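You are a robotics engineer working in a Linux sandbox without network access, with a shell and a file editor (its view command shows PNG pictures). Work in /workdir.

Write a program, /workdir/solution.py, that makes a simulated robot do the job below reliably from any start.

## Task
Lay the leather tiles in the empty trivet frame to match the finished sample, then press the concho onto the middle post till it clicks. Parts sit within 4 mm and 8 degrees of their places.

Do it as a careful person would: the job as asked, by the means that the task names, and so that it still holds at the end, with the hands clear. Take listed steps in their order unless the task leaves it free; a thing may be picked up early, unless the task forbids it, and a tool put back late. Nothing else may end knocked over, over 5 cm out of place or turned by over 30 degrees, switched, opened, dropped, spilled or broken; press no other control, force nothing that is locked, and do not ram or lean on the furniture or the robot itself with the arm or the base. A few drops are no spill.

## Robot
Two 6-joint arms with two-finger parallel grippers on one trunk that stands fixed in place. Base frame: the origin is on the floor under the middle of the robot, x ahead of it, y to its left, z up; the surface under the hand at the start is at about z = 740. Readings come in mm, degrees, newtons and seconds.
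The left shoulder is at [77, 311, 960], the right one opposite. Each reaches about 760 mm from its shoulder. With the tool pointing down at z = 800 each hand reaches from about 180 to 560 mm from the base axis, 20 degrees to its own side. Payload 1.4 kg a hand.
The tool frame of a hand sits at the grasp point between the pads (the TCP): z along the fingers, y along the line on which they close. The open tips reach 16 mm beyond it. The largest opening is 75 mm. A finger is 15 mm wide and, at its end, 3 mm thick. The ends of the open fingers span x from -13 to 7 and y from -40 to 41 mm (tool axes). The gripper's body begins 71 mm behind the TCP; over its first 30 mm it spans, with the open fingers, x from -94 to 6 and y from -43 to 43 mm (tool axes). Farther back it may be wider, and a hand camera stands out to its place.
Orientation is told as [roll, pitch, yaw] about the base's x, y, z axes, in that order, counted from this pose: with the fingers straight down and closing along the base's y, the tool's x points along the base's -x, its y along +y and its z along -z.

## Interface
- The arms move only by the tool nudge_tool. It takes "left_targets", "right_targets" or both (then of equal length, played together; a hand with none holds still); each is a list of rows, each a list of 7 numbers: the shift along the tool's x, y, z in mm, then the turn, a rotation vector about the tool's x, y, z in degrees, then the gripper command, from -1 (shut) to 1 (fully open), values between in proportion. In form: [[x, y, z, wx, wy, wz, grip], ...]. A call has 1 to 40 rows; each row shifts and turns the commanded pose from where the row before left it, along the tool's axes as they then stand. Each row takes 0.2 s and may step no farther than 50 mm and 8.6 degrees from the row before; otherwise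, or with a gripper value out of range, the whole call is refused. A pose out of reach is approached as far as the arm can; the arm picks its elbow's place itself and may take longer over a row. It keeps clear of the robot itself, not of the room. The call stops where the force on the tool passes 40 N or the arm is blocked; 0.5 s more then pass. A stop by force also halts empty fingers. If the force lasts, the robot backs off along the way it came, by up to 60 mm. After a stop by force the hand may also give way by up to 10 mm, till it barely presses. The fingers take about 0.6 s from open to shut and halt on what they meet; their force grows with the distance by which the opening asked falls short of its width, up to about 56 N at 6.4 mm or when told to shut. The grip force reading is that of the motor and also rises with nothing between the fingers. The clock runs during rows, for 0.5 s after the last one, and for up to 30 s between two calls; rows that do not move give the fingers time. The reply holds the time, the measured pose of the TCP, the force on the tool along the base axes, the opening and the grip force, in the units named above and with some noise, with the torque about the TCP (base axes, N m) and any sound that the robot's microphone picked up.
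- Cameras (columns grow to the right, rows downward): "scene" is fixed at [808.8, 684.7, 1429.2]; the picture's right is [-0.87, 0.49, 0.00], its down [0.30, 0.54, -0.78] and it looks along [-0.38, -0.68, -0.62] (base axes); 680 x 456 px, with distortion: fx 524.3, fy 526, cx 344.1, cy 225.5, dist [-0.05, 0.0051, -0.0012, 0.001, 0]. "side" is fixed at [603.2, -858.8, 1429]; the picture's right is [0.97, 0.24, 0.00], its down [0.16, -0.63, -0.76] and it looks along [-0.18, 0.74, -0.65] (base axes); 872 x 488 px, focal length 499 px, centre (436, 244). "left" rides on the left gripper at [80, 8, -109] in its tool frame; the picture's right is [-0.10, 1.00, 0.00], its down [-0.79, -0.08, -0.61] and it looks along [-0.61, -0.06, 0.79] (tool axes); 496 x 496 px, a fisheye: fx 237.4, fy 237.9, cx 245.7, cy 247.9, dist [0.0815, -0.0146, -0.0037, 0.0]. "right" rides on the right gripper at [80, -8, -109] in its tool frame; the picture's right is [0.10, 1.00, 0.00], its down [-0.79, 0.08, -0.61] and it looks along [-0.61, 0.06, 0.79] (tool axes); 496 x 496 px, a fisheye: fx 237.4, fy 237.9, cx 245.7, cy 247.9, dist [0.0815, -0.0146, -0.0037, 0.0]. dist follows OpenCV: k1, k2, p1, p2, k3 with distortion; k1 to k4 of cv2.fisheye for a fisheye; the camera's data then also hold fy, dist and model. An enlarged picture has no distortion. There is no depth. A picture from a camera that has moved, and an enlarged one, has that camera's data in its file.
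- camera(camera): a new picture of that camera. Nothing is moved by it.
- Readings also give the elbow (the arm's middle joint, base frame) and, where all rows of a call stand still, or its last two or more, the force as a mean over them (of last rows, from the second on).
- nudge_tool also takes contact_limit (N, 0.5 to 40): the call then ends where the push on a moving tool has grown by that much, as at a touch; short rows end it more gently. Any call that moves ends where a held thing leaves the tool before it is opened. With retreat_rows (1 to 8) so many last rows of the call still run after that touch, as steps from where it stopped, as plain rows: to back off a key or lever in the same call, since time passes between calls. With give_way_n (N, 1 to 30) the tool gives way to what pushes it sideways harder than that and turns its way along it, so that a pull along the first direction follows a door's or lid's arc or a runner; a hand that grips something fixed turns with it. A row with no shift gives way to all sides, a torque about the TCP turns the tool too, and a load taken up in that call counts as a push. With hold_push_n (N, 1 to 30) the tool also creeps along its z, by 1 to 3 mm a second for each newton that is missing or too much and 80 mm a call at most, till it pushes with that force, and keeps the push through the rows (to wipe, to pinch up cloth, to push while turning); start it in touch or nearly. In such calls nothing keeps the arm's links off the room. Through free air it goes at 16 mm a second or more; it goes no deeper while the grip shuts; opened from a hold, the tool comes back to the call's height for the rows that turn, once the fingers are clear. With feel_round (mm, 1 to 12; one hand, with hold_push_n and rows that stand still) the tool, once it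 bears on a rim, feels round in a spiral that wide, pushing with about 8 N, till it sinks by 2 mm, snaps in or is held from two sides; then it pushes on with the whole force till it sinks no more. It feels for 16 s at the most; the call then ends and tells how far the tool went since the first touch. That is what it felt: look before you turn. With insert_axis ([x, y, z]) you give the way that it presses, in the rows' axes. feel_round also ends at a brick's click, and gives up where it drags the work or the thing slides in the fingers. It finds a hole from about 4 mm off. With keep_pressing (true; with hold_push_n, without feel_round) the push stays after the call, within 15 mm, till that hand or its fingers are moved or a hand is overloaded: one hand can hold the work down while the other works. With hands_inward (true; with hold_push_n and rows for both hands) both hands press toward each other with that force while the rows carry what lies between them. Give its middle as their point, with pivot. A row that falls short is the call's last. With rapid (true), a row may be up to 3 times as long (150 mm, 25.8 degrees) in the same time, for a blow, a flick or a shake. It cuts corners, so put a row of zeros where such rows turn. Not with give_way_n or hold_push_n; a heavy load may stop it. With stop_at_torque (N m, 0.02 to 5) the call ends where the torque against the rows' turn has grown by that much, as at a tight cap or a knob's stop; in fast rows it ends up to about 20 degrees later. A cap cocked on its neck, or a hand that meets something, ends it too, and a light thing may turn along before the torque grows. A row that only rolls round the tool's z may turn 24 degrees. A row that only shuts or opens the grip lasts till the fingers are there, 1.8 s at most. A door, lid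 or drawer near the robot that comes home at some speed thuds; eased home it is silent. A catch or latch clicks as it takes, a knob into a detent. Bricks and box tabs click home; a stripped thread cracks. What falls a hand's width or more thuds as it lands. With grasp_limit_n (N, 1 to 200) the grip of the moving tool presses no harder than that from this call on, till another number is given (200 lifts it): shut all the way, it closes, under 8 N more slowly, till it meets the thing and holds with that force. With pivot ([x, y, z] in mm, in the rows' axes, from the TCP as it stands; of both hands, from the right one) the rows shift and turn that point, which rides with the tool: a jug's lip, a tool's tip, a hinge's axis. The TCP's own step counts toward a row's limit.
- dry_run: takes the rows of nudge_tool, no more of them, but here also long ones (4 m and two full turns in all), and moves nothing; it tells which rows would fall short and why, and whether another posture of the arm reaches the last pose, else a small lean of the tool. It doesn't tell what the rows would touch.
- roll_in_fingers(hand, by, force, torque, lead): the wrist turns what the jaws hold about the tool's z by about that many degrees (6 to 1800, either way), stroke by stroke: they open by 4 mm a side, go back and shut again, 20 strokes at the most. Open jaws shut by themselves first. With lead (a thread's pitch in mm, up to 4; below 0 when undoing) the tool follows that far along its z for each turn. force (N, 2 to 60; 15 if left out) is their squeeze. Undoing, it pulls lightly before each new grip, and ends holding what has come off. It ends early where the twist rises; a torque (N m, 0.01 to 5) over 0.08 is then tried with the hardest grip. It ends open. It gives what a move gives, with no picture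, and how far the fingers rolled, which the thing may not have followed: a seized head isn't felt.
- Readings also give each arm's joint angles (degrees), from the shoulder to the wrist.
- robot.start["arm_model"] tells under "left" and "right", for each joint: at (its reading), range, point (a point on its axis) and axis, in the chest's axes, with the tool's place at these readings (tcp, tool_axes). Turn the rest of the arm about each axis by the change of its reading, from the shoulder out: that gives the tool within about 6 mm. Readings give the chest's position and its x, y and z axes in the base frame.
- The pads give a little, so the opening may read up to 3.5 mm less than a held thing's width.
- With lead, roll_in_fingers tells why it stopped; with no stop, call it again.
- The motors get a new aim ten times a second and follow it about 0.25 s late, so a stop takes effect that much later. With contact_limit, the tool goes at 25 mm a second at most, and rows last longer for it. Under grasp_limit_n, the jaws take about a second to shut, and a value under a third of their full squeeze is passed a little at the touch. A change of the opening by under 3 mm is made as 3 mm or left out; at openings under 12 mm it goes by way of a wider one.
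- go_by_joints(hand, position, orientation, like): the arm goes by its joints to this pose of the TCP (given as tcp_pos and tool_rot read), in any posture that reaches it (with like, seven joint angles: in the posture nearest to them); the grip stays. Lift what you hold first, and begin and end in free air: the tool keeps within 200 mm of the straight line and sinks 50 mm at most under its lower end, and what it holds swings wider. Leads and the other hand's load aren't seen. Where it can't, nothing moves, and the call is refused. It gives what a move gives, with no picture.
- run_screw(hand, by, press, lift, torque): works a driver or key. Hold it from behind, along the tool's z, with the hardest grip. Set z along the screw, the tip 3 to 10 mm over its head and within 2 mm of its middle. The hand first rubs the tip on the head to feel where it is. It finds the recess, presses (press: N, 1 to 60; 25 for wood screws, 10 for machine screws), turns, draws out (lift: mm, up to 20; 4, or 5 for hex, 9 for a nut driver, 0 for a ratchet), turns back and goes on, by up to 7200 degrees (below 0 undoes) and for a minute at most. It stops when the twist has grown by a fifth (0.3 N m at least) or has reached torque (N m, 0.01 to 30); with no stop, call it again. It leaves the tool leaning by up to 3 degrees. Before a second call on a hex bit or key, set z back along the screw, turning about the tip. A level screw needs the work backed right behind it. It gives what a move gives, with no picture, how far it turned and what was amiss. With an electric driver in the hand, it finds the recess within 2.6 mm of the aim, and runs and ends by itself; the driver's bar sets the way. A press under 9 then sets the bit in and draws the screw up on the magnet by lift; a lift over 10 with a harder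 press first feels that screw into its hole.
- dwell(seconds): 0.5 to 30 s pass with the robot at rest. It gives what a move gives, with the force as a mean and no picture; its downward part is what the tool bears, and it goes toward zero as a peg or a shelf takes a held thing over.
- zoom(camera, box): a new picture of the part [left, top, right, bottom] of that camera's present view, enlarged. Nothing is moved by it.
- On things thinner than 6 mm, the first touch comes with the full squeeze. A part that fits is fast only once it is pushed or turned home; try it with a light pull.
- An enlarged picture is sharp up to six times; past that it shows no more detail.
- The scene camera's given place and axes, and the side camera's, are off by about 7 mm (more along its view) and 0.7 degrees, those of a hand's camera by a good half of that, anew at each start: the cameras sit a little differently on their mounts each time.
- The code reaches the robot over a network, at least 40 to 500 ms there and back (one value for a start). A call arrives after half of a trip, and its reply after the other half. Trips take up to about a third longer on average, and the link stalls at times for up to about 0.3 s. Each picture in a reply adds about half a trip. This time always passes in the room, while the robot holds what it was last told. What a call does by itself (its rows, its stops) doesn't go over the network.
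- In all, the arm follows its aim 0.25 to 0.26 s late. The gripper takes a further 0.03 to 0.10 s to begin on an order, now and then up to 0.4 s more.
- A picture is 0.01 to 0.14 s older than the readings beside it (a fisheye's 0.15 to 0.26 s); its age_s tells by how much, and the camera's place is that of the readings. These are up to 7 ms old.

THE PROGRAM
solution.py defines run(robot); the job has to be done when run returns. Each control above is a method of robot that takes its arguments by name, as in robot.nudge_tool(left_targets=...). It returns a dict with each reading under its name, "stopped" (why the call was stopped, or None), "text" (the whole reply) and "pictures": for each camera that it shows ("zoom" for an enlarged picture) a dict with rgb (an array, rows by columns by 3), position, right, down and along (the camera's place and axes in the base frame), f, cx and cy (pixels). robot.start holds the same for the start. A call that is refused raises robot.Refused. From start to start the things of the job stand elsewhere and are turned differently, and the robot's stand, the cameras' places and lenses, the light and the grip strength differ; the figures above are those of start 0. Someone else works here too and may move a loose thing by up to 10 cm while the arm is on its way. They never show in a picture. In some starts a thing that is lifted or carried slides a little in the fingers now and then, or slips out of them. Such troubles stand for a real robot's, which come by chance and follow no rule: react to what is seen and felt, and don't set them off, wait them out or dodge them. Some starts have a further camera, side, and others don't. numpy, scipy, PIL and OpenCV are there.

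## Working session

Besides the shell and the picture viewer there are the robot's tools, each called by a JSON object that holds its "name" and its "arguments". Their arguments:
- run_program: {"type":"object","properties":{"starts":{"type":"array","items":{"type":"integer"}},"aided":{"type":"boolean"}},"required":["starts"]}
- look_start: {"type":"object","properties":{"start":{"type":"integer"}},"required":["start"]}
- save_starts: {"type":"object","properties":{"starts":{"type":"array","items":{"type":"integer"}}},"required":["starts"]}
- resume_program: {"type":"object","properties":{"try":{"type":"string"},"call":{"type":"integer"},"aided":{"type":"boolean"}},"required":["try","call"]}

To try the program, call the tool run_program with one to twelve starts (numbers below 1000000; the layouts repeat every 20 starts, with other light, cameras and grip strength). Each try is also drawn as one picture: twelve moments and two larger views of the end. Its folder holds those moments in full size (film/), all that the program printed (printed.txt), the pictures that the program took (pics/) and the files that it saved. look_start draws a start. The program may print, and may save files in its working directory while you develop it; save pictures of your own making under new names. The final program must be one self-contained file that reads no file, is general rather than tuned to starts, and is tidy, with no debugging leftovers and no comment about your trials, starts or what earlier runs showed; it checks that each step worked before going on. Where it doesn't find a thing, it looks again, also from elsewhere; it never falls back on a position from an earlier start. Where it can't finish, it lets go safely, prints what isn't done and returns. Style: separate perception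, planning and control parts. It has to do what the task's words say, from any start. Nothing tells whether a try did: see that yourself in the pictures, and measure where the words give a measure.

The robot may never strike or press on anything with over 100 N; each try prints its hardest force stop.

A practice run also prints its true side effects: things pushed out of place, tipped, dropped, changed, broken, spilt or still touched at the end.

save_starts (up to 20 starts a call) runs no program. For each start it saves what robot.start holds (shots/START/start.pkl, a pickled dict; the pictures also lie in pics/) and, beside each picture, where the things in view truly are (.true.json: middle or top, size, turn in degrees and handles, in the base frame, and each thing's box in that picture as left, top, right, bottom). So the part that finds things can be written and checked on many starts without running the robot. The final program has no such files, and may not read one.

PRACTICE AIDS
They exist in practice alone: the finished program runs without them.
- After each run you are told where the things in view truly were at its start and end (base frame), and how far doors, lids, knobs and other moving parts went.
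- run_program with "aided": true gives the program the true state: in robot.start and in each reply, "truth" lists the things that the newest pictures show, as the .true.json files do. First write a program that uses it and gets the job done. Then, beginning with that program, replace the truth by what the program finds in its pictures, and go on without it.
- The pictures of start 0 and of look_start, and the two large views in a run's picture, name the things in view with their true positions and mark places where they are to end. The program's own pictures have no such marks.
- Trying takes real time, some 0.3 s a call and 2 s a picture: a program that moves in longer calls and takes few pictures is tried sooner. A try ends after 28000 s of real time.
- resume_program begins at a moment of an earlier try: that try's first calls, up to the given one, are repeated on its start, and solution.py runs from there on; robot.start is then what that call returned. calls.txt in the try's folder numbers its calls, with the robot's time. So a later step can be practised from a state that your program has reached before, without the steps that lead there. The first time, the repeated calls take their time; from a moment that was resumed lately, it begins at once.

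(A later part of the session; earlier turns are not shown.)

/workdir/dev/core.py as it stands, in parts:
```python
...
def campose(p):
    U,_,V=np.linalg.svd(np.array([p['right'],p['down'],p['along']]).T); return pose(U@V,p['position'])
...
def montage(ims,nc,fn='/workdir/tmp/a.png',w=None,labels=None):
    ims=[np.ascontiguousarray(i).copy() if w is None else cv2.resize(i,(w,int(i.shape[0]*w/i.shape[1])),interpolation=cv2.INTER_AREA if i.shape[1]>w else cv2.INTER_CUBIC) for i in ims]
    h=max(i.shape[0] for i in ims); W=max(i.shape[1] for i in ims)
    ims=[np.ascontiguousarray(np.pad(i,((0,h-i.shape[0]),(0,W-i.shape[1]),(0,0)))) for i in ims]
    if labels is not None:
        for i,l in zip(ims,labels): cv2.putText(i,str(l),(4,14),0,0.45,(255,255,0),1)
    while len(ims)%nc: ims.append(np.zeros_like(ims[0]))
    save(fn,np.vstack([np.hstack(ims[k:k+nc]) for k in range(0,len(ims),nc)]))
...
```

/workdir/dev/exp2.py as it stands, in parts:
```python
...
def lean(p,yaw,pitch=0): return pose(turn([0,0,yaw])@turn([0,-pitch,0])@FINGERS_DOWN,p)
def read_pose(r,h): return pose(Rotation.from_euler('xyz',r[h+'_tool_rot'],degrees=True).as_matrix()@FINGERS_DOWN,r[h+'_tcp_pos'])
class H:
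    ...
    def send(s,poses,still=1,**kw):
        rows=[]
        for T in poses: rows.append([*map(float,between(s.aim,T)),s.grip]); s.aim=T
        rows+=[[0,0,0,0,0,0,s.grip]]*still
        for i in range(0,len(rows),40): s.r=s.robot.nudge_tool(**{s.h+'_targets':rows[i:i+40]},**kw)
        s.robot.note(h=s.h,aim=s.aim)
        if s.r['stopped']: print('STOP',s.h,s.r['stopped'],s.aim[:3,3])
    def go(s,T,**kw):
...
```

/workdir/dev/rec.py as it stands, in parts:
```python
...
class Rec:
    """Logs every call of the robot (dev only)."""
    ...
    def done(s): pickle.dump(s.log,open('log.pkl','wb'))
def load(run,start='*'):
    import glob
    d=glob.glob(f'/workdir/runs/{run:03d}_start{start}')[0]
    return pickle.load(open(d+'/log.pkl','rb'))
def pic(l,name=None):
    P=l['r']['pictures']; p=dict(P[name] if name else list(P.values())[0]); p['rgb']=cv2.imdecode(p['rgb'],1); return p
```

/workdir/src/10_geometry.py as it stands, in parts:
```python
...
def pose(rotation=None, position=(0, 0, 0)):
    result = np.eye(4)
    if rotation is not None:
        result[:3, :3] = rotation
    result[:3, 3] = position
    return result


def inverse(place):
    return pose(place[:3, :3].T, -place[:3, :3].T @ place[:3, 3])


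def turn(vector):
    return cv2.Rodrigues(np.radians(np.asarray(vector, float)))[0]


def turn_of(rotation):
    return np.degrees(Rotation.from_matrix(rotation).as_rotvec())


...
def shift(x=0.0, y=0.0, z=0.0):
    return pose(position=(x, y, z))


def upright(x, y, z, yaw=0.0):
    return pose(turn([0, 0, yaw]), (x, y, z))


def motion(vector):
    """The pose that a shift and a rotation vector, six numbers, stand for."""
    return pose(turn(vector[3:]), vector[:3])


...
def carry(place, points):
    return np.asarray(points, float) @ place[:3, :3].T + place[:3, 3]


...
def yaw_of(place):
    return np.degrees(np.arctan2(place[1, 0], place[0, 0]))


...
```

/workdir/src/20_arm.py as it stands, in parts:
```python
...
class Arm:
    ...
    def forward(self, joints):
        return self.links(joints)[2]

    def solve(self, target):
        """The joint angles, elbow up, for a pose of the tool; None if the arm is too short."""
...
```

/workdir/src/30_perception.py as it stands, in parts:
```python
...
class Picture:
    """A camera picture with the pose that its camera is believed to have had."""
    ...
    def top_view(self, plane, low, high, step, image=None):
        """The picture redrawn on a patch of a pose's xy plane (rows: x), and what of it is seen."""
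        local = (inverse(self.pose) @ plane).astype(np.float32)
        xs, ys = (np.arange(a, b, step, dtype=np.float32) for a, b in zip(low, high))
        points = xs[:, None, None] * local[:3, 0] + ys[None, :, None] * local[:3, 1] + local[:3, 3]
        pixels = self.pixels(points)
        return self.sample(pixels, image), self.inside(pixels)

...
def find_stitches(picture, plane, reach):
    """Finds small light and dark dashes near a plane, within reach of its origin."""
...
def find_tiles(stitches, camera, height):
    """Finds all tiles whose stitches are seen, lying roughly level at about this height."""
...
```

```bash
cd /workdir && cat > tmp/t6.py <<'EOF'
import sys; sys.path.insert(0,'/workdir/dev')
from core import *
out=pickle.load(open('tmp/delta.pkl','rb'))
for (s,h) in ((1,'left'),(3,'right'),(2,'right')):
    D=out[s,h]; A=Arm(pickle.load(open(f'shots/{s}/start.pkl','rb')),h)
    for q,d,k,tool,tr in sorted(D,key=lambda x:x[0][0]):
        T=A.forward(q); P=turn(A.axes[0]*q[0]); Tw=T@inverse(A.tool); tw=tool@inverse(A.tool)
        print(s,h[0],k[0],q.round(),'arm',((tool-T)[:3,3]@P).round(1),'wrist',((carry(tw,A.wrist)-carry(Tw,A.wrist))@P).round(1),(turn_of(tool[:3,:3]@T[:3,:3].T)@P).round(1))
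EOF
python3 tmp/t6.py
```

```text
1 l d [-28.   9. 136.  36.  90.  90.] arm [-0.5  2.  11.3] wrist [-12.3   5.6   9.9] [-1.1 -4.8 -2.4]
1 l d [-24.  39.  90.  51.  90.  27.] arm [-3.9  5.8  7.1] wrist [-15.6   8.4   9.1] [-1.3 -4.3 -2. ]
1 l d [-14.  35.  97.  48.  90. -64.] arm [0.4 6.8 8.1] wrist [-12.7   9.3   9.7] [-1.  -4.1 -1.9]
1 l d [-14.  17. 125.  38.  90. -26.] arm [-1.7  6.8  6.9] wrist [-14.8   8.7   9.8] [-1.1 -4.2 -2.2]
1 l t [-13.  34.  98.  47.  90.  27.] arm [-4.9  3.   7.4] wrist [-16.4   5.1   9.4] [-1.1 -4.2 -2.2]
1 l t [ -4.  30. 105.  45.  90. -64.] arm [0.  3.7 8.3] wrist [-13.9   6.3   9.9] [-1.  -4.3 -2.2]
1 l d [ 5. 62. 49. 70. 90. -0.] arm [-6.7 -0.7  5.9] wrist [-18.3   1.4   8.5] [-1.1 -4.  -1.9]
1 l d [  6.  21. 120.  39.  90.  63.] arm [-3.7 -5.8  9.8] wrist [-15.4  -2.8  10.1] [-1.2 -4.4 -1.6]
1 l t [ 9. 34. 99. 47. 90. 64.] arm [-4.5 -6.9  9.3] wrist [-15.4  -3.9   9.5] [-1.2 -4.4 -2.6]
1 l d [ 10.  47.  75.  57.  90. -94.] arm [ 1.6 -0.8  9.3] wrist [-12.3   2.    9.2] [-0.8 -4.3 -1.8]
1 l d [ 13.  25. 113.  42.  90.   0.] arm [-3.7 -3.7  7.2] wrist [-16.1  -1.7   9.9] [-1.  -4.3 -1.6]
1 l t [15. 39. 90. 51. 90.  0.] arm [-3.7 -3.3  6.6] wrist [-15.7  -1.8   9.4] [-1.1 -4.1 -2.5]
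3 r t [-25.  20. 121.  39.  90.  91.] arm [-2.4  4.  -3. ] wrist [ 7.5  8.3 -2.1] [-1.5  3.5 -0.6]
3 r s [-18.  13. 130.  36.  90.  25.] arm [1.5 4.6 0.8] wrist [11.2  8.1 -1.5] [-1.4  3.5 -0.9]
3 r t [-17.  29. 107.  44.  90.  -0.] arm [1.6 4.2 1.3] wrist [12.2  7.6 -1.9] [-1.3  3.7 -0.5]
3 r t [-9. 44. 82. 54. 90. -0.] arm [2.  3.5 1.4] wrist [12.3  7.1 -1.7] [-1.5  3.6 -1. ]
3 r t [ -3.  38.  91.  50.  90. -64.] arm [1.6 3.  1.4] wrist [12.8  7.3 -1.4] [-1.7  3.6 -1. ]
3 r s [ -2.   5. 140.  35.  90. -89.] arm [1.9 1.5 0.3] wrist [12.9  6.2 -1.4] [-1.7  3.5 -1.2]
3 r d [ 6. 41. 87. 52. 90. 27.] arm [ 2.6 -3.9  0.8] wrist [12.6  0.4 -1.3] [-1.8  3.6 -1.1]
3 r d [ 15.  16. 126.  37.  90.   0.] arm [ 3.9 -6.6  1.9] wrist [13.8 -2.1 -1.1] [-2.   3.4 -1.3]
3 r s [16. 43. 84. 53. 90. 64.] arm [ 1.1 -8.3 -1.5] wrist [10.9 -2.9 -1.7] [-2.   3.6 -0.9]
3 r d [ 16.  33. 101.  46.  90. -93.] arm [ 1.  -4.3  0.4] wrist [12.9  0.9 -1.4] [-1.8  3.8 -1.2]
3 r d [ 24.  12. 132.  36.  90. -61.] arm [ 2.1 -7.3  1.6] wrist [13.3 -2.4 -1.4] [-1.9  3.6 -1.1]
3 r d [ 24.  18. 124.  38.  90.  62.] arm [  1.7 -11.1  -0.8] wrist [11.3 -5.1 -1. ] [-2.2  3.4 -0.5]
3 r s [ 25.  47.  76.  57.  90. -27.] arm [ 1.7 -8.2  1.9] wrist [12.6 -3.  -1.8] [-2.1  3.7 -0.9]
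3 r d [ 36.  21. 119.  40.  90. -26.] arm [  1.1 -11.7   1.8] wrist [11.3 -5.6 -1.8] [-2.3  3.5 -0.6]
2 r d [-31.  28. 109.  43.  90.  93.] arm [-0.5 -3.6 -2.8] wrist [-7.5 -5.8 -3.6] [ 0.7 -3.   2.1]
2 r t [-28.  26. 112.  42.  90.   0.] arm [-1.1 -4.3 -5.5] wrist [-8.4 -4.6 -3.8] [ 0.5 -2.5  1.7]
2 r d [-25.  37.  94.  49.  90.   0.] arm [-0.8 -4.7 -5.7] wrist [-7.7 -4.7 -4. ] [ 0.5 -2.4  2.1]
2 r t [-20.  21. 119.  40.  90. -62.] arm [ 0.3 -4.2 -4.5] wrist [-8.  -3.7 -3.8] [-0.  -2.5  1.5]
2 r d [-17.  55.  60.  50.  90.  -0.] arm [-0.3 -4.9 -3. ] wrist [-7.  -4.8 -3.2] [-0.1 -2.2  2.3]
2 r d [-12.  70.  33.  77.  90. -65.] arm [-1.9 -3.6 -5.3] wrist [-10.1  -2.7  -4.9] [-0.1 -2.3  2.2]
2 r t [-11.  35.  97.  48.  90.  64.] arm [-2.6 -2.5 -4. ] wrist [-9.5 -3.7 -3.6] [ 0.6 -2.9  2. ]
2 r t [ -3.  39.  90.  51.  90. -27.] arm [-1.3 -2.1 -5. ] wrist [-8.5 -0.9 -3.7] [ 0.  -2.2  2.1]
2 r d [-1. 56. 59. 64. 90. 27.] arm [-2.4 -0.2 -5.4] wrist [-9.1 -0.2 -4.1] [ 0.4 -2.5  2. ]
2 r d [  2.  32. 102.  46.  90.  64.] arm [-2.  -0.1 -4.1] wrist [-9.8 -0.6 -3.5] [ 0.3 -3.   1.4]
2 r d [  7.  45.  79.  55.  90. -94.] arm [ 0.8  0.4 -3.3] wrist [-8.3  1.4 -4.1] [-0.4 -2.6  1.8]
2 r s [ 11.   9. 135.  35.  90.  24.] arm [-0.9  1.  -5.2] wrist [-8.2  1.7 -3.6] [ 0.2 -2.7  1.8]
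2 r d [ 11.  36.  96.  48.  90. -27.] arm [-0.4  0.2 -4.8] wrist [-8.2  1.3 -3.3] [-0.1 -2.5  1.5]
2 r s [ 28.   0. 145.  34.  90. -88.] arm [ 3.   4.2 -3.4] wrist [-6.3  5.9 -4. ] [-0.6 -2.7  1.9]
```

```bash
cd /workdir && cat > tmp/t5.py <<'EOF'
import sys; sys.path.insert(0,'/workdir/dev')
from core import *
out=pickle.load(open('tmp/delta.pkl','rb'))
for (s,h),D in out.items():
    A=Arm(pickle.load(open(f'shots/{s}/start.pkl','rb')),h)
    for mode in ('bt','bt+br','wrist+bt'):
        def res(x):
            o=[]
            for q,d,k,tool,tr in D:
                qq=q+x[:6]*([0,0,0,1,1,1] if 'wrist' in mode else 1)
                T=shift(*x[12:15])@A.forward(qq)@motion(x[6:12])
                if 'br' in mode: T=shift(400,0,800)@pose(turn(x[15:18]))@shift(-400,0,-800)@T
                o.append(np.r_[T[:3,3]-tool[:3,3],turn_of(T[:3,:3]@tool[:3,:3].T)*3])
            return np.r_[np.concatenate(o),x[:6]*.2,x[6:9]*.3,x[9:12]*3,x[12:15]*.03,x[15:]*.3]
        r=least_squares(res,np.zeros(18),loss='soft_l1'); e=r.fun[:-18].reshape(-1,6)
        print(s,h[0],mode.ljust(8),r.x.round(1),np.sqrt((e**2).mean(0))/[1,1,1,3,3,3])
EOF
python3 tmp/t5.py
```

```text
1 l bt       [ -0.2   0.2  -0.2  -4.3  -1.1  -2.2   4.    0.7  -1.1   0.1   0.1   0.  -19.1   0.2   9.    0.    0.    0. ] [0.71 0.54 0.24 0.07 0.14 0.32]
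1 l bt+br    [  0.3   0.7  -0.4  -4.1  -1.1  -2.2   4.    0.7  -0.9   0.1   0.1   0.  -16.2   3.1  11.2   0.   -0.4   0.5] [0.57 0.47 0.26 0.12 0.12 0.32]
1 l wrist+bt [  0.    0.    0.   -4.3  -1.1  -2.    4.    0.7  -1.    0.1   0.1   0.  -18.5   1.4   8.6   0.    0.    0. ] [0.81 0.48 0.37 0.07 0.13 0.32]
1 r bt       [ 0.2 -0.1  0.3  0.3  1.1  0.2  7.2  0.4  0.1  0.1  0.1 -0.   3.4 -0.   7.9  0.   0.   0. ] [0.5  0.61 0.51 0.3  0.16 0.28]
1 r bt+br    [-0.   1.3 -0.1  0.5  0.8  0.1  6.7  0.3 -0.1  0.1  0.  -0.   5.1  1.3 15.1  0.1 -1.3  0.2] [0.27 0.36 0.28 0.07 0.12 0.28]
1 r wrist+bt [ 0.   0.   0.   0.5  1.  -0.   7.1  0.7 -0.1  0.1  0.1 -0.   2.5  1.   7.4  0.   0.   0. ] [0.42 0.93 0.49 0.29 0.18 0.28]
2 l bt       [-0.1 -0.   0.6  0.2 -0.8 -3.  -0.1 -0.4 -0.5 -0.2 -0.4  0.   4.3 -0.7 -1.   0.   0.   0. ] [0.34 0.67 0.39 0.18 0.17 0.28]
2 l bt+br    [-0.3  1.1  0.3  0.4 -1.  -3.1 -0.3 -0.4 -0.3 -0.2 -0.5  0.   5.8 -1.2  4.   0.1 -1.1 -0.1] [0.26 0.47 0.18 0.05 0.16 0.27]
2 l wrist+bt [ 0.   0.   0.   0.8 -0.8 -2.9  0.  -0.3  0.  -0.2 -0.5  0.   3.4  0.3 -2.7  0.   0.   0. ] [0.4  0.86 0.49 0.18 0.18 0.28]
2 r bt       [ -0.2  -0.1   0.3  -3.   -0.1  -2.    1.1   0.4   0.   -0.2   0.3  -0.  -11.1   1.   -2.7   0.    0.    0. ] [0.93 0.81 0.36 0.14 0.18 0.27]
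2 r bt+br    [ 0.1  1.  -0.1 -2.8 -0.1 -2.1  0.9  0.4  1.1 -0.2  0.3 -0.  -8.3 -0.8  2.9 -0.1 -0.9 -0.3] [0.65 0.65 0.34 0.11 0.14 0.27]
2 r wrist+bt [  0.    0.    0.   -2.7  -0.1  -1.9   1.2   0.2   0.3  -0.2   0.3  -0.  -11.9   0.1  -3.3   0.    0.    0. ] [0.79 1.01 0.38 0.14 0.18 0.27]
3 l bt       [ 0.1  0.   0.   2.  -0.3  1.4  3.2 -3.4  0.5  0.  -0.   0.   8.5  1.6  0.7  0.   0.   0. ] [0.66 0.64 0.61 0.25 0.17 0.32]
3 l bt+br    [-0.3  1.5 -0.4  2.  -0.6  1.3  3.  -3.3  0.3 -0.  -0.1  0.   8.5 -0.1  7.4  0.  -1.2 -0.3] [0.4  0.46 0.29 0.08 0.1  0.32]
3 l wrist+bt [ 0.   0.   0.   2.  -0.3  1.3  3.2 -3.5  0.5  0.  -0.   0.   8.4  1.2  0.7  0.   0.   0. ] [0.6  0.72 0.61 0.25 0.17 0.32]
3 r bt       [ 0.3 -0.2  0.6  3.3  1.8  1.2 -1.9 -0.9  0.8 -0.  -0.1  0.  18.2  2.7  0.1  0.   0.   0. ] [0.71 0.76 0.26 0.25 0.17 0.26]
3 r bt+br    [-0.2  1.1 -0.1  3.7  1.8  1.3 -2.1 -0.8  0.6 -0.1 -0.1  0.  16.9  5.2  5.2  0.1 -1.1  0.4] [0.44 0.61 0.18 0.09 0.1  0.26]
3 r wrist+bt [ 0.   0.   0.   3.7  1.8  1.  -1.6 -0.6  1.1 -0.  -0.1  0.  16.9  3.8 -0.6  0.   0.   0. ] [0.64 1.08 0.24 0.24 0.2  0.26]
5 l bt       [-0.1  0.   0.4  1.7 -0.7 -0.1  1.7 -1.6  0.5 -0.1  0.   0.   9.1  1.7  0.   0.   0.   0. ] [0.91 0.8  0.84 0.19 0.14 0.29]
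5 l bt+br    [-0.5  1.4 -0.   1.7 -1.1 -0.2  1.6 -1.5  0.4 -0.1  0.1  0.   9.1  0.4  6.6  0.1 -1.2 -0.3] [0.65 0.68 0.32 0.1  0.08 0.29]
5 l wrist+bt [ 0.   0.   0.   2.1 -0.7  0.1  1.7 -1.4  0.6 -0.1  0.   0.   8.6  2.8 -1.6  0.   0.   0. ] [0.81 0.86 0.88 0.19 0.14 0.29]
5 r bt       [-0.1  0.3  0.  -0.   0.1  1.4 -2.3 -4.8 -0.1  0.6  0.   0.   1.3  0.2 -0.   0.   0.   0. ] [0.31 0.67 0.47 0.17 0.13 0.27]
5 r bt+br    [-0.1  0.9 -0.2  0.1  0.2  1.4 -2.4 -4.8  0.3  0.6 -0.   0.   2.2  0.5  3.6  0.1 -0.6  0. ] [0.23 0.65 0.29 0.07 0.11 0.27]
5 r wrist+bt [ 0.   0.   0.   0.2  0.1  1.5 -2.3 -5.  -0.2  0.6  0.   0.   1.6 -0.6 -2.   0.   0.   0. ] [0.4  0.62 0.61 0.18 0.12 0.27]
```

```bash
cd /workdir && cat > tmp/t7.py <<'EOF'
import sys; sys.path.insert(0,'/workdir/dev')
from core import *
from rec import *
from exp2 import read_pose
for s in (1,3,5):
    L=load(7,s); st0=L[0]['r']; h='right'
    A=Arm(st0,h); mount=inverse(read_pose(st0,h))@campose(st0['pictures'][h]); W=None
    for l in L:
        if l['tag']!='step' or l['name']!='zoom': continue
        d=pic(l); p=Picture(d,campose(d)); qa=A.solve(l['aim']); q=A.solve(p.pose@inverse(mount))
        T=find_tiles(find_stitches(p,upright(*l['aim'][:2,3],760),60),p.pose,760); f=max(T,key=lambda t:t.quality)
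        if W is None: W=f.pose; qa0=qa; print(s,f.shape.name,q.round())
        dy=round((yaw_of(f.pose)-yaw_of(W))/f.shape.symmetry)*f.shape.symmetry
        qt=A.solve(W@upright(0,0,0,dy)@inverse(f.pose)@p.pose@inverse(mount))
        print(round((qa-qa0)[0],2),'lag',qa-q,'hidden',qt-q,(f.pose-W)[:3,3])
EOF
python3 tmp/t7.py
```

```text
1 diamond [ 18.  50.  74.  56.  90. -19.]
0.0 lag [-0.   -0.03  0.14 -0.13  0.11  0.38] hidden [ 0.  0.  0. -0.  0.  0.] [0. 0. 0.]
0.25 lag [ 0.04 -0.2   0.17 -0.08  0.04  0.07] hidden [-0.14 -0.07  0.14 -0.17 -0.1   0.01] [-0.33  0.61  0.15]
0.5 lag [ 0.1  -0.12 -0.16  0.2   0.3   0.1 ] hidden [-0.1   0.1  -0.16  0.2   0.04 -0.  ] [0.04 0.97 0.01]
0.75 lag [ 0.15 -0.22  0.45 -0.35  0.3   0.29] hidden [-0.18 -0.01  0.06 -0.08 -0.21 -0.06] [-0.17  0.51  0.23]
1.0 lag [ 0.11 -0.27  0.32 -0.15  0.36  0.33] hidden [-0.21  0.27 -0.43  0.32 -0.13 -0.09] [-0.57  0.97  0.25]
1.25 lag [ 0.01  0.14 -0.31  0.29  0.06  0.31] hidden [-0.16  0.02 -0.01 -0.01 -0.11 -0.04] [-0.27  0.68  0.17]
1.0 lag [-0.17  0.08  0.12  0.02 -0.19  0.09] hidden [-0.05 -0.04  0.01 -0.02 -0.04  0.03] [-0.23  0.12 -0.2 ]
0.75 lag [ 0.   -0.08  0.35 -0.21  0.19  0.15] hidden [ 0.1  -0.04  0.07 -0.11 -0.02  0.01] [ 0.03 -0.87  0.03]
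0.5 lag [-0.14 -0.16  0.45 -0.47 -0.06 -0.1 ] hidden [ 0.13  0.09 -0.18  0.11 -0.01 -0.  ] [ 0.04 -1.06 -0.07]
0.25 lag [-0.03 -0.08  0.32 -0.29 -0.03 -0.17] hidden [ 0.11 -0.01 -0.05  0.02 -0.07  0.01] [ 0.13 -1.1  -0.23]
0.0 lag [-0.01 -0.    0.06 -0.1  -0.03 -0.3 ] hidden [ 0.11 -0.03  0.02  0.01 -0.05  0.03] [ 0.42 -0.98 -0.12]
-0.25 lag [-0.1   0.08  0.08 -0.18 -0.03  0.03] hidden [ 0.03  0.1  -0.16  0.18 -0.19 -0.06] [ 0.42 -0.76  0.06]
0.0 lag [ 0.05 -0.09 -0.09  0.17  0.18  0.24] hidden [-0.02  0.03  0.04 -0.06 -0.1  -0.01] [ 0.1  -0.24  0.37]
0.25 lag [-0.03 -0.16  0.13 -0.05  0.17  0.32] hidden [-0.12  0.01  0.04 -0.11  0.    0.01] [-0.51  0.79  0.29]
0.5 lag [ 0.05 -0.14  0.09  0.14  0.42  0.41] hidden [-0.21  0.14 -0.12  0.05 -0.12 -0.07] [-0.38  1.11  0.56]
0.75 lag [ 0.21 -0.24  0.25 -0.05  0.44  0.2 ] hidden [-0.18  0.05  0.   -0.03 -0.16 -0.05] [-0.19  0.75  0.4 ]
3 triangle [ -7.  45.  83.  51.  90. -18.]
0.0 lag [-0.13 -0.1   0.    0.06 -0.07  0.14] hidden [ 0. -0.  0.  0.  0.  0.] [0. 0. 0.]
0.25 lag [-0.03 -0.15 -0.28  0.37  0.17  0.2 ] hidden [-0.14  0.14 -0.14  0.11  0.03 -0.  ] [0.26 1.04 0.41]
0.5 lag [-0.24  0.03 -0.32  0.35 -0.08  0.15] hidden [-0.26 -0.07  0.2  -0.23  0.03 -0.05] [0.24 1.91 0.33]
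0.75 lag [-0.13  0.2  -0.68  0.63  0.19  0.25] hidden [-0.27  0.08  0.05 -0.14  0.04 -0.07] [0.23 2.08 0.75]
1.0 lag [ 0.   -0.04  0.07  0.1   0.37 -0.  ] hidden [-0.26 -0.04  0.06 -0.09  0.13 -0.03] [ 0.14  2.29 -0.02]
1.25 lag [-0.05 -0.07 -0.07  0.36  0.11  0.06] hidden [-0.27 -0.1   0.26 -0.3   0.1  -0.1 ] [0.26 2.29 0.36]
1.0 lag [-0.15 -0.01  0.16 -0.01 -0.11 -0.13] hidden [-0.14 -0.11  0.19 -0.23  0.11 -0.09] [-0.07  1.4   0.04]
0.75 lag [-0.09 -0.01 -0.02  0.03 -0.03 -0.11] hidden [-0.14 -0.06  0.26 -0.3   0.11 -0.06] [0.31 1.4  0.65]
0.5 lag [-0.11  0.19 -0.43  0.39 -0.15 -0.21] hidden [ 0.06 -0.05  0.19 -0.18  0.19  0.02] [0.26 0.26 0.38]
0.25 lag [-0.19  0.2  -0.28  0.08 -0.4  -0.33] hidden [ 0.06 -0.03  0.1  -0.15  0.14  0.  ] [-0.15  0.08  0.23]
0.0 lag [-0.01  0.07 -0.07 -0.   -0.13 -0.27] hidden [ 0.11 -0.14  0.22 -0.18  0.24  0.14] [ 0.11 -0.03 -0.1 ]
-0.25 lag [-0.13  0.07 -0.19  0.17 -0.28  0.02] hidden [ 0.06  0.01  0.1  -0.09  0.06  0.02] [ 0.22 -0.22  0.42]
0.0 lag [-0.04  0.06 -0.28  0.39 -0.05  0.17] hidden [-0.11  0.03  0.09 -0.1   0.03 -0.01] [0.38 0.87 0.58]
0.25 lag [-0.03 -0.09 -0.06  0.18  0.07  0.29] hidden [-0.27  0.01  0.05 -0.09 -0.01 -0.1 ] [0.18 1.91 0.27]
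0.5 lag [ 0.03 -0.07 -0.17  0.33  0.33  0.39] hidden [-0.29 -0.03  0.18 -0.2  -0.   -0.11] [0.43 2.06 0.53]
0.75 lag [ 0.02 -0.   -0.14  0.19  0.07 -0.01] hidden [-0.25 -0.1   0.32 -0.36  0.03 -0.09] [0.34 1.87 0.67]
5 diamond [-27.  49.  76.  55.  90. -18.]
0.0 lag [-0.08  0.4  -0.68  0.47 -0.01 -0.27] hidden [ 0. -0.  0. -0.  0.  0.] [0. 0. 0.]
0.25 lag [-0.06  0.17 -0.48  0.51  0.01 -0.14] hidden [-0.25  0.15 -0.24  0.17 -0.14 -0.09] [0.47 1.29 0.1 ]
0.5 lag [ 0.06  0.25 -0.85  0.84  0.24 -0.03] hidden [-0.28  0.1  -0.09  0.07 -0.1  -0.09] [0.88 1.46 0.34]
0.75 lag [ 0.07  0.05 -0.4   0.52  0.29  0.04] hidden [-0.28  0.15 -0.13  0.02 -0.15 -0.14] [0.53 1.46 0.63]
1.0 lag [ 0.07 -0.08 -0.09  0.3   0.34 -0.33] hidden [-0.33  0.1  -0.06 -0.   -0.14 -0.16] [0.86 1.79 0.53]
1.25 lag [ 0.08 -0.14  0.01  0.13  0.4  -0.22] hidden [-0.33  0.08 -0.08  0.02 -0.18 -0.22] [0.7 1.7 0.3]
1.0 lag [-0.02 -0.09  0.32 -0.3   0.14 -0.45] hidden [-0.13  0.03 -0.04 -0.03 -0.11 -0.12] [0.01 0.69 0.14]
0.75 lag [-0.1  -0.17  0.41 -0.51 -0.09 -0.6 ] hidden [ 0.04  0.13 -0.31  0.3  -0.07 -0.09] [-0.29 -0.35 -0.35]
0.5 lag [ 0.11 -0.1   0.46 -0.42 -0.11 -0.5 ] hidden [ 0.03  0.02 -0.05  0.01 -0.11 -0.09] [-0.46 -0.35  0.01]
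0.25 lag [-0.05  0.01  0.25 -0.24 -0.17 -0.3 ] hidden [-0.01  0.16 -0.25  0.25 -0.07 -0.13] [ 0.08 -0.1   0.06]
0.0 lag [ 0.02  0.21 -0.06 -0.11 -0.24 -0.34] hidden [ 0.07  0.08 -0.11  0.15  0.    0.03] [-0.   -0.58  0.03]
-0.25 lag [-0.05  0.17 -0.06  0.01 -0.28 -0.52] hidden [ 0.05  0.04 -0.02  0.04 -0.09 -0.06] [-0.14 -0.63  0.19]
0.0 lag [-0.03  0.01 -0.01  0.2  -0.08 -0.33] hidden [-0.14  0.11  0.12 -0.03 -0.01 -0.02] [1.36 0.39 1.19]
0.25 lag [-0.01 -0.16  0.15  0.19 -0.08 -0.21] hidden [-0.18  0.1  -0.08  0.02  0.02  0.09] [0.61 1.19 0.41]
0.5 lag [-0.05  0.26 -0.4   0.27 -0.04 -0.19] hidden [-0.29  0.13 -0.17  0.11 -0.11 -0.12] [0.69 1.63 0.22]
0.75 lag [-0.05  0.24 -0.6   0.49  0.21 -0.18] hidden [-0.28  0.07 -0.    0.02 -0.09 -0.11] [1.13 1.41 0.49]
```

```bash
cd /workdir && cat > dev/exp3.py <<'EOF'
import sys; sys.path.insert(0,'/workdir/dev')
from exp2 import *
def run(robot):
    robot=Rec(robot)
    try: work(robot)
    finally: robot.done()
def work(robot):
    x=H(robot,'right'); T=lean([460,-300,850],0); x.go(shift(z=50)@T); x.go(T,still=3)
    def err(): return (read_pose(x.r,'right')-x.aim)[:3,3]
    def show(name,E): print(name,' '.join('(%.1f %.1f %.1f)'%tuple(e) for e in E))
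    E=[]
    for k in range(8): x.send([],still=1); E.append(err())
    show('zero',E)
    E=[]
    for k in range(6): x.r=robot.dwell(seconds=1); E.append(err())
    show('dwell',E)
    for name,d,n,still in (('z.01',[0,0,-.01],1,0),('z.3',[0,0,-.3],1,0),('z1',[0,0,-1],1,0),('z1 slow',[0,0,-1],10,0),('z1 still',[0,0,-1],1,4),('x.3',[.3,0,0],1,0),('x.3 slow',[.3,0,0],6,0),('y.3',[0,.3,0],1,0),('y.3 slow',[0,.3,0],6,0),('z3',[0,0,-3],3,0)):
        E=[]
        for k in range(10):
            a=x.aim; x.send([shift(*(np.array(d)*(i+1)/n))@a for i in range(n)],still=still); E.append(err())
        show(name,E)
    print(x.r['text'])
EOF
cp dev/exp3.py solution.py
```

```text
(no output)
```

{"name": "run_program", "arguments": {"starts": [3]}}

```text
start 3: the program ran to its end; ended at 150 s after 116 calls; force stops 0; side effects: none; picture: runs/008_start3/film.png
truly, at the start (base frame, mm): leather diamond tile middle [391.0, 373.0, 754.0], turned 147.0 degrees; leather diamond tile middle [300.0, -237.0, 754.0], turned 46.0 degrees; leather diamond tile middle [299.0, -152.0, 754.0], turned 175.0 degrees; leather diamond tile middle [487.0, 160.0, 754.0], turned 45.0 degrees; leather diamond tile middle [238.0, 307.0, 754.0], turned 105.0 degrees; leather diamond tile middle [441.0, -237.0, 754.0], turned 86.0 degrees; leather diamond tile middle [376.0, 141.0, 754.0], turned -52.0 degrees; leather diamond tile middle [215.0, -305.0, 754.0], turned -84.0 degrees; leather triangle tile middle [371.0, 283.0, 754.0], turned -99.0 degrees; leather triangle tile middle [469.0, 252.0, 754.0], turned 82.0 degrees; leather triangle tile middle [363.0, -389.0, 754.0], turned -164.0 degrees; leather triangle tile middle [450.0, -359.0, 754.0], turned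 -29.0 degrees; leather square tile middle [536.0, 362.0, 754.0], turned 14.0 degrees; leather square tile middle [275.0, 152.0, 754.0], turned 47.0 degrees; leather square tile middle [445.0, -147.0, 754.0], turned -179.0 degrees; leather square tile middle [290.0, -355.0, 754.0], turned -77.0 degrees
truly, at the end (base frame, mm): leather diamond tile middle [391.0, 373.0, 754.0], turned 147.0 degrees; leather diamond tile middle [300.0, -237.0, 754.0], turned 46.0 degrees; leather diamond tile middle [299.0, -152.0, 754.0], turned 175.0 degrees; leather diamond tile middle [487.0, 160.0, 754.0], turned 45.0 degrees; leather diamond tile middle [238.0, 307.0, 754.0], turned 105.0 degrees; leather diamond tile middle [441.0, -237.0, 754.0], turned 86.0 degrees; leather diamond tile middle [376.0, 141.0, 754.0], turned -52.0 degrees; leather diamond tile middle [215.0, -305.0, 754.0], turned -84.0 degrees; leather triangle tile middle [371.0, 283.0, 754.0], turned -99.0 degrees; leather triangle tile middle [469.0, 252.0, 754.0], turned 82.0 degrees; leather triangle tile middle [363.0, -389.0, 754.0], turned -164.0 degrees; leather triangle tile middle [450.0, -359.0, 754.0], turned -29.0 degrees; leather square tile middle [536.0, 362.0, 754.0], turned 14.0 degrees; leather square tile middle [275.0, 152.0, 754.0], turned 47.0 degrees; leather square tile middle [445.0, -147.0, 754.0], turned -179.0 degrees; leather square tile middle [290.0, -355.0, 754.0], turned -77.0 degrees
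4) (-1.2 -2.1 1.4) (-1.2 -2.1 1.4) (-1.2 -2.1 1.4)
dwell (-1.2 -2.1 1.3) (-1.3 -2.1 1.3) (-1.3 -2.1 1.2) (-1.3 -2.1 1.2) (-1.3 -2.0 1.2) (-1.3 -2.0 1.1)
z.01 (-1.3 -2.0 1.1) (-1.3 -2.0 1.1) (-1.3 -2.0 1.1) (-1.3 -2.0 1.1) (-1.3 -2.0 1.1) (-1.2 -1.8 0.8) (-1.2 -1.8 0.8) (-1.2 -1.8 0.8) (-1.2 -1.8 0.8) (-1.2 -1.8 0.8)
z.3 (-0.9 -1.7 0.6) (-0.9 -1.7 1.0) (-0.3 -1.1 0.7) (-0.1 -1.1 0.9) (-0.1 -1.1 1.2) (-0.7 -1.5 -0.2) (-0.3 -1.4 -0.0) (-0.3 -1.4 0.3) (-0.4 -1.5 -0.1) (-0.4 -1.5 0.2)
z1 (-0.1 -1.4 1.1) (0.2 -1.4 0.5) (0.1 -1.4 1.6) (-0.5 -1.4 1.4) (-0.3 -0.7 1.2) (0.1 -0.7 0.9) (-0.6 -1.0 0.8) (-0.2 -0.9 1.8) (-0.5 -1.1 0.4) (-0.8 -0.8 0.6)
z1 slow (-0.3 -1.4 1.0) (-0.1 -1.1 1.5) (0.1 -0.9 1.4) (-0.1 -0.8 1.4) (0.4 -1.5 1.0) (0.0 -1.4 1.2) (0.3 -0.9 0.8) (0.2 -0.9 1.8) (-0.3 -0.6 0.4) (-0.2 -0.3 0.8)
z1 still (-0.4 -0.8 1.1) (0.0 -0.9 0.4) (0.0 -0.9 1.4) (0.3 -1.4 0.9) (-0.2 -1.5 0.2) (-0.1 -1.1 0.9) (-1.2 -0.9 0.5) (-0.5 -0.4 0.9) (-0.3 -0.2 1.6) (0.1 -0.8 0.6)
x.3 (-0.4 -1.5 0.4) (-0.7 -1.1 0.5) (0.4 -0.3 -0.0) (0.6 -0.7 0.3) (0.3 -0.6 0.5) (-0.1 -0.7 0.5) (0.6 -0.6 1.1) (0.3 -0.6 1.1) (0.9 -0.3 1.0) (0.7 -0.3 0.8)
x.3 slow (0.6 -1.1 1.3) (0.3 -1.0 0.9) (0.1 -0.5 -0.0) (0.9 -0.2 0.4) (1.8 -0.7 0.9) (1.6 -0.6 0.3) (1.6 -0.6 0.8) (2.0 -1.1 -0.0) (1.6 -0.3 0.3) (2.3 0.1 0.7)
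y.3 (2.4 -0.2 0.7) (2.4 -0.5 0.7) (2.4 -0.8 0.7) (2.4 -1.1 0.7) (2.4 -0.7 0.7) (2.4 -1.0 0.7) (2.4 -1.3 0.7) (2.6 -1.2 0.8) (2.6 -1.5 0.8) (2.5 -0.8 0.8)
y.3 slow (2.4 -0.9 -0.1) (2.8 -1.1 0.3) (2.7 -0.2 0.6) (2.6 -0.5 0.6) (2.6 -0.1 0.1) (3.1 0.1 0.6) (2.9 0.4 0.9) (2.7 0.8 -0.1) (2.7 1.0 0.2) (2.9 0.7 0.4)
z3 (2.6 1.6 1.9) (1.6 1.3 1.6) (1.7 1.7 1.2) (2.0 1.0 1.9) (2.4 1.8 0.6) (1.7 1.0 0.6) (1.7 1.5 0.7) (1.3 0.9 1.5) (1.2 1.1 2.3) (1.7 0.8 1.6)
clock: 149.6
left_tcp_pos: [301.1, 255.4, 1028.0]
left_tool_rot: [-0.2, 0.0, -0.1]
left_contact_force: [0.5, -0.8, 0.5]
left_ft_torque: [-0.01, -0.01, 0.01]
left_gripper_width: 75.0
left_finger_force: 0.1
left_joint angles: [8.8, 4.4, 0.0, 89.1, 86.5, 89.8, 8.7]
left_elbow: [100.0, 294.1, 1223.1]
right_tcp_pos: [467.7, -293.2, 788.5]
right_tool_rot: [-0.3, 0.0, 0.1]
right_contact_force: [-1.3, -0.5, -0.4]
right_ft_torque: [-0.01, 0.02, 0.03]
right_gripper_width: 75.0
right_finger_force: 0.0
right_joint angles: [1.0, 49.6, 0.0, 78.1, 52.3, 90.3, 0.9]
right_elbow: [280.9, -296.0, 1131.2]
right joints allow a turn about the tool's z of: [120.0, -120.0]
chest position: [0.0, 0.1, 960.2]
chest axes: [[1.0, 0.0, 0.0], [0.0, 1.0, 0.0], [0.0, 0.0, 1.0]]
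```

```bash
cd /workdir && cat > tmp/t8.py <<'EOF'
import sys; sys.path.insert(0,'/workdir/dev')
from core import *
from rec import *
from exp2 import read_pose
L=load(8); h='right'; A=Arm(L[0]['r'],h)
for i,l in enumerate(L):
    if 'aim' not in l or not (20<i<48 or 66<i<106): continue
    r=l['r']; qa=A.solve(l['aim']); q=np.array(r[h+'_joint angles'])[JOINTS]
    print(i,qa[:4],q[:4],(qa-q).round(1),np.array(r[h+'_tcp_pos']),r[h+'_contact_force'])
EOF
python3 tmp/t8.py | sed 's/  */ /g'
```

```text
21 [-0.02 42.94 75.33 61.73] [-0.1 42.5 75.8 61.6] [ 0.1 0.4 -0.5 0.1 -0.4 0.2] [ 458.7 -302. 851.1] [0.3, 0.4, 0.5]
22 [-0.02 42.94 75.33 61.73] [-0.1 42.5 75.8 61.6] [ 0.1 0.4 -0.5 0.1 -0.4 0.2] [ 458.8 -301.8 850.7] [-0.8, 0.1, -0.3]
23 [-0.02 42.94 75.33 61.73] [-0.1 42.5 75.8 61.6] [ 0.1 0.4 -0.5 0.1 -0.4 0.2] [ 458.8 -301.8 850.7] [-0.2, 0.5, 0.1]
24 [-0.02 42.94 75.33 61.72] [-0.1 42.5 75.8 61.6] [ 0.1 0.4 -0.5 0.1 -0.4 0.2] [ 458.8 -301.8 850.7] [-0.4, 1.2, 0.0]
25 [-0.02 42.94 75.33 61.72] [-0.1 42.5 75.8 61.6] [ 0.1 0.4 -0.5 0.1 -0.4 0.2] [ 458.8 -301.8 850.7] [-0.4, -0.8, -0.9]
26 [-0.02 42.94 75.34 61.72] [-0.1 42.5 75.8 61.6] [ 0.1 0.4 -0.5 0.1 -0.4 0.2] [ 458.8 -301.8 850.7] [0.2, 0.3, -0.8]
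27 [-0.02 42.96 75.37 61.66] [ 0. 42.6 75.8 61.6] [-0. 0.4 -0.4 0.1 -0.4 0.2] [ 459.1 -301.7 850.2] [-0.8, -0.2, 0.1]
28 [-0.02 42.98 75.41 61.61] [ 0. 42.6 75.8 61.6] [-0. 0.4 -0.4 0. -0.4 0.2] [ 459.1 -301.7 850.3] [-0.5, 1.0, 0.3]
29 [-0.02 43. 75.45 61.55] [ 0. 42.8 75.6 61.6] [-0. 0.2 -0.2 -0. -0.4 0.1] [ 459.7 -301.1 849.7] [-1.0, 0.4, 0.6]
30 [-0.02 43.02 75.49 61.49] [ 0. 42.8 75.6 61.5] [-0. 0.2 -0.1 -0. -0.4 0.1] [ 459.9 -301.1 849.6] [-0.1, 0.4, 0.1]
31 [-0.02 43.04 75.53 61.44] [ 0. 42.8 75.6 61.5] [-0. 0.2 -0.1 -0.1 -0.4 0.1] [ 459.9 -301.1 849.6] [0.0, 0.0, 0.3]
32 [-0.02 43.06 75.56 61.38] [ 0. 42.8 76. 61.1] [-0. 0.3 -0.4 0.3 -0.4 0.2] [ 459.3 -301.5 847.9] [1.3, 0.2, 0.0]
33 [-0.02 43.08 75.6 61.32] [ 0. 42.9 75.9 61.1] [-0. 0.2 -0.3 0.2 -0.4 0.2] [ 459.7 -301.4 847.8] [0.4, 0.0, 0.4]
34 [-0.02 43.1 75.64 61.27] [ 0. 42.9 75.9 61.1] [-0. 0.2 -0.3 0.2 -0.4 0.2] [ 459.7 -301.4 847.8] [-0.1, 0.3, 0.4]
35 [-0.02 43.11 75.68 61.21] [ 0. 43. 75.9 61.1] [-0. 0.1 -0.2 0.1 -0.4 0.1] [ 459.6 -301.5 847.1] [-0.8, 0.2, -0.7]
36 [-0.02 43.13 75.71 61.16] [ 0. 43. 75.9 61.1] [-0. 0.1 -0.2 0.1 -0.4 0.1] [ 459.6 -301.5 847.1] [-1.8, 0.9, 0.1]
37 [-0.02 43.2 75.84 60.97] [ 0. 43. 75.9 61. ] [-0. 0.2 -0.1 -0. -0.4 0.1] [ 459.9 -301.4 847. ] [-0.2, 0.3, 0.3]
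38 [-0.02 43.26 75.96 60.78] [ 0. 43.1 75.9 60.8] [-0. 0.2 0.1 -0. -0.4 0.1] [ 460.2 -301.4 845.4] [-1.1, -0.4, 0.0]
39 [-0.02 43.33 76.08 60.59] [ 0. 43.1 75.9 60.8] [-0. 0.2 0.2 -0.2 -0.4 0.1] [ 460.1 -301.4 845.5] [-0.6, 0.9, -0.1]
40 [-0.02 43.4 76.2 60.41] [ 0. 43.1 76.3 60.5] [-0. 0.3 -0.1 -0.1 -0.4 0.2] [ 459.5 -301.4 844.3] [-0.1, -0.3, 0.2]
41 [-0.02 43.46 76.32 60.22] [ 0.1 43.2 76.5 60.2] [-0.1 0.3 -0.2 0. -0.4 0.1] [ 459.7 -300.7 843.1] [-1.0, -0.2, -0.1]
42 [-0.02 43.53 76.44 60.04] [ 0.1 43.3 76.5 60.1] [-0.1 0.2 -0.1 -0.1 -0.4 0.1] [ 460.1 -300.7 841.8] [-0.8, -0.3, 0.4]
43 [-0.02 43.6 76.55 59.85] [ 0. 43.3 76.8 59.8] [-0. 0.3 -0.2 0.1 -0.4 0.1] [ 459.4 -301. 840.7] [1.0, 0.2, 0.7]
44 [-0.02 43.67 76.67 59.67] [ 0.1 43.3 76.8 59.8] [-0.1 0.4 -0.1 -0.1 -0.4 0.1] [ 459.8 -300.9 840.7] [-0.2, -1.0, 0.7]
45 [-0.02 43.74 76.78 59.48] [ 0. 43.5 77.1 59.4] [-0. 0.2 -0.3 0.1 -0.4 0.1] [ 459.5 -301.1 838.3] [0.2, -1.1, 0.3]
46 [-0.02 43.81 76.89 59.3 ] [ 0. 43.5 77.2 59.2] [-0. 0.3 -0.3 0.1 -0.4 0.1] [ 459.2 -300.8 837.5] [0.0, 0.4, 0.3]
47 [-0.02 43.88 77.01 59.11] [ 0. 43.6 77.2 59.1] [-0. 0.3 -0.2 0. -0.4 0.1] [ 459.7 -301.4 836.9] [0.2, 0.2, -0.4]
67 [-0.02 45.43 78.82 55.76] [-0.1 45.2 79. 55.7] [ 0.1 0.2 -0.2 0.1 -0.3 0.1] [ 459.9 -301.5 817.3] [0.3, -0.3, -0.6]
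68 [-0.02 45.49 78.7 55.81] [ 0. 45.2 79. 55.7] [-0. 0.3 -0.3 0.1 -0.3 0.1] [ 459.9 -301.1 817.4] [-0.7, -1.5, 1.2]
69 [-0.02 45.56 78.58 55.86] [ 0.1 45.4 78.7 55.7] [-0.1 0.2 -0.1 0.2 -0.3 0.1] [ 461.3 -300.3 816.9] [-0.5, -0.5, 0.6]
70 [-0.02 45.63 78.46 55.92] [ 0. 45.5 78.6 55.8] [-0. 0.1 -0.1 0.1 -0.3 0.1] [ 461.8 -300.7 817.2] [-2.1, -0.1, 1.0]
71 [-0.02 45.7 78.33 55.97] [ 0. 45.4 78.6 55.8] [-0. 0.3 -0.3 0.2 -0.3 0.1] [ 461.8 -300.6 817.4] [-0.8, 0.1, 0.1]
72 [-0.02 45.76 78.21 56.03] [ 0. 45.4 78.6 55.8] [-0. 0.4 -0.4 0.2 -0.3 0.1] [ 461.7 -300.7 817.4] [-0.7, -0.2, -0.8]
73 [-0.02 45.83 78.09 56.08] [ 0.1 45.6 78.2 55.9] [-0.1 0.2 -0.1 0.2 -0.3 0.1] [ 462.7 -300.6 818. ] [-1.3, 0.8, -0.1]
74 [-0.02 45.9 77.97 56.13] [ 0.1 45.6 78.2 55.9] [-0.1 0.3 -0.2 0.2 -0.3 0.1] [ 462.7 -300.6 818. ] [-1.8, 0.4, 0.4]
75 [-0.02 45.97 77.85 56.19] [ 0.1 45.8 77.9 56.1] [-0.1 0.2 -0.1 0.1 -0.3 0.1] [ 463.6 -300.3 817.9] [-0.1, 0.0, 0.6]
76 [-0.02 46.03 77.72 56.24] [ 0.1 45.8 77.9 56. ] [-0.1 0.2 -0.2 0.2 -0.3 0.1] [ 463.7 -300.3 817.7] [-0.8, 0.2, 0.2]
77 [-0.02 46.1 77.6 56.3 ] [ 0. 45.9 77.6 56.2] [-0. 0.2 0. 0.1 -0.3 0.1] [ 463.9 -301.1 818.2] [-0.9, -0.8, -0.1]
78 [-0.02 46.17 77.48 56.35] [ 0. 45.9 77.6 56.2] [-0. 0.3 -0.1 0.2 -0.3 0.1] [ 463.9 -301. 817.8] [-1.2, 0.7, 1.3]
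79 [-0.02 46.24 77.35 56.41] [ 0.1 46.2 77.4 56.4] [-0.1 0. -0. 0. -0.3 0.1] [ 464. -300.5 816.9] [-1.4, 0.5, 0.1]
80 [-0.02 46.31 77.23 56.46] [ 0.1 46.2 77.3 56.3] [-0.1 0.1 -0.1 0.2 -0.3 0.1] [ 465.1 -300.2 817.3] [-0.3, -0.2, -0.1]
81 [-0.02 46.38 77.11 56.52] [ 0.1 46.4 76.8 56.5] [-0.1 -0. 0.3 0. -0.3 0.1] [ 466.3 -300.7 817.8] [-0.7, 0.4, -0.5]
82 [-0.02 46.45 76.98 56.57] [ 0.1 46.5 76.7 56.5] [-0.1 -0.1 0.3 0.1 -0.3 0.1] [ 466.4 -300.6 817.2] [-0.8, -0.1, 0.2]
83 [-0.02 46.51 76.86 56.63] [ 0.1 46.5 76.6 56.6] [-0.1 0. 0.3 0. -0.3 0.1] [ 466.7 -300.6 817.7] [-0.3, 0.2, -0.9]
84 [-0.02 46.58 76.74 56.68] [ 0. 46.7 76.3 56.7] [-0. -0.1 0.4 -0. -0.3 0.1] [ 467.4 -301.1 816.9] [-1.0, -0.5, -0.2]
85 [-0.02 46.65 76.61 56.74] [ 0.1 46.7 76.3 56.7] [-0.1 -0. 0.3 0. -0.3 0.1] [ 467.3 -300.3 817.2] [-0.3, -0.7, 0.6]
86 [-0.02 46.72 76.49 56.79] [ 0.1 46.9 75.9 56.9] [-0.1 -0.2 0.6 -0.1 -0.3 0.1] [ 468.3 -299.9 817.6] [0.1, 0.8, 0.1]
87 [ 0.02 46.72 76.49 56.79] [ 0.1 46.9 75.9 56.9] [-0.1 -0.2 0.6 -0.1 -0.3 0.1] [ 468.4 -299.9 817.6] [-0.8, 0.3, -0.8]
88 [ 0.06 46.72 76.49 56.8 ] [ 0.1 46.9 75.9 56.9] [-0. -0.2 0.6 -0.1 -0.3 0.2] [ 468.4 -299.9 817.6] [-0.6, 0.1, 0.5]
89 [ 0.1 46.72 76.49 56.8 ] [ 0.1 46.9 75.9 56.9] [-0. -0.2 0.6 -0.1 -0.3 0.2] [ 468.4 -299.9 817.6] [-0.3, 0.6, 0.3]
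90 [ 0.13 46.72 76.49 56.8 ] [ 0.1 46.9 75.9 56.9] [ 0. -0.2 0.6 -0.1 -0.3 0.2] [ 468.4 -299.9 817.6] [-0.8, 0.3, 0.6]
91 [ 0.17 46.72 76.49 56.8 ] [ 0.2 46.9 75.9 56.9] [-0. -0.2 0.6 -0.1 -0.3 0.2] [ 468.4 -299.2 817.6] [-0.9, -1.0, -0.1]
92 [ 0.21 46.72 76.48 56.8 ] [ 0.2 46.9 75.9 56.9] [ 0. -0.2 0.6 -0.1 -0.3 0.2] [ 468.4 -299.2 817.6] [0.4, 0.0, -0.6]
93 [ 0.25 46.72 76.48 56.8 ] [ 0.2 46.9 75.9 56.9] [ 0. -0.2 0.6 -0.1 -0.3 0.3] [ 468.4 -299.2 817.6] [-1.1, 0.5, -0.6]
94 [ 0.29 46.72 76.48 56.8 ] [ 0.3 46.9 75.9 56.9] [-0. -0.2 0.6 -0.1 -0.3 0.2] [ 468.6 -298.8 817.7] [-0.2, -0.8, 0.4]
95 [ 0.33 46.72 76.48 56.8 ] [ 0.3 46.9 75.9 56.9] [ 0. -0.2 0.6 -0.1 -0.3 0.2] [ 468.6 -298.8 817.7] [0.0, -0.1, -1.0]
96 [ 0.36 46.72 76.48 56.8 ] [ 0.4 46.9 75.9 56.9] [-0. -0.2 0.6 -0.1 -0.3 0.2] [ 468.5 -297.8 817.7] [-0.6, -0.5, 0.6]
97 [ 0.4 46.72 76.48 56.8 ] [ 0.4 47. 75.8 57. ] [ 0. -0.3 0.7 -0.2 -0.3 0.2] [ 468.4 -297.6 816.8] [-2.1, 0.2, -0.5]
98 [ 0.44 46.72 76.48 56.8 ] [ 0.4 47. 75.8 56.9] [ 0. -0.3 0.7 -0.1 -0.3 0.2] [ 468.8 -297.5 817.2] [-1.2, -0.1, 0.3]
99 [ 0.48 46.72 76.48 56.8 ] [ 0.6 47. 75.8 57. ] [-0.1 -0.3 0.7 -0.2 -0.3 0.1] [ 468.7 -296.3 817.5] [-0.3, 0.3, 0.5]
100 [ 0.52 46.72 76.48 56.8 ] [ 0.6 47. 75.8 57. ] [-0.1 -0.3 0.7 -0.2 -0.3 0.1] [ 468.6 -296.3 817.5] [0.0, 0.3, 0.4]
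101 [ 0.55 46.73 76.48 56.8 ] [ 0.7 47. 75.8 56.9] [-0.1 -0.3 0.7 -0.1 -0.3 0.1] [ 468.6 -295.6 817. ] [-0.4, 0.7, 0.1]
102 [ 0.59 46.73 76.48 56.8 ] [ 0.7 47. 75.7 57. ] [-0.1 -0.3 0.8 -0.2 -0.3 0.1] [ 469.1 -295.1 817.5] [-0.7, 0.0, 0.6]
103 [ 0.63 46.73 76.47 56.8 ] [ 0.8 47. 75.7 57. ] [-0.2 -0.3 0.8 -0.2 -0.3 0. ] [ 468.9 -294.5 817.8] [-0.2, 0.5, 0.6]
104 [ 0.67 46.73 76.47 56.8 ] [ 0.9 47.1 75.7 57. ] [-0.2 -0.4 0.8 -0.2 -0.3 -0. ] [ 468.7 -293.8 816.8] [0.0, -0.8, 0.8]
105 [ 0.71 46.73 76.47 56.8 ] [ 0.9 47. 75.7 57. ] [-0.2 -0.3 0.8 -0.2 -0.3 -0.1] [ 468.7 -293.3 817.1] [2.1, 0.0, -0.2]
```

```bash
cd /workdir && cat > tmp/t9.py <<'EOF'
import sys; sys.path.insert(0,'/workdir/dev')
from core import *
from rec import *
ims=[];tips=[]
for s in (1,2,3,5):
    L=load(7,s)
    W=[l for l in L if l['tag']=='wide' and l['name']=='camera']
    for l in (W[1],W[5]):
        d=pic(l); p=Picture(d,campose(d)); v,_=p.top_view(shift(z=762),(120,-300),(800,300),1.6); ims.append(v)
    for l in [l for l in L if l['tag']=='tip' and l['name']=='zoom'][::2]:
        tips.append(pic(l)['rgb'])
montage(ims,4); montage(tips,8,'tmp/b.png',w=200)
EOF
python3 tmp/t9.py
```

```text
(no output)
```

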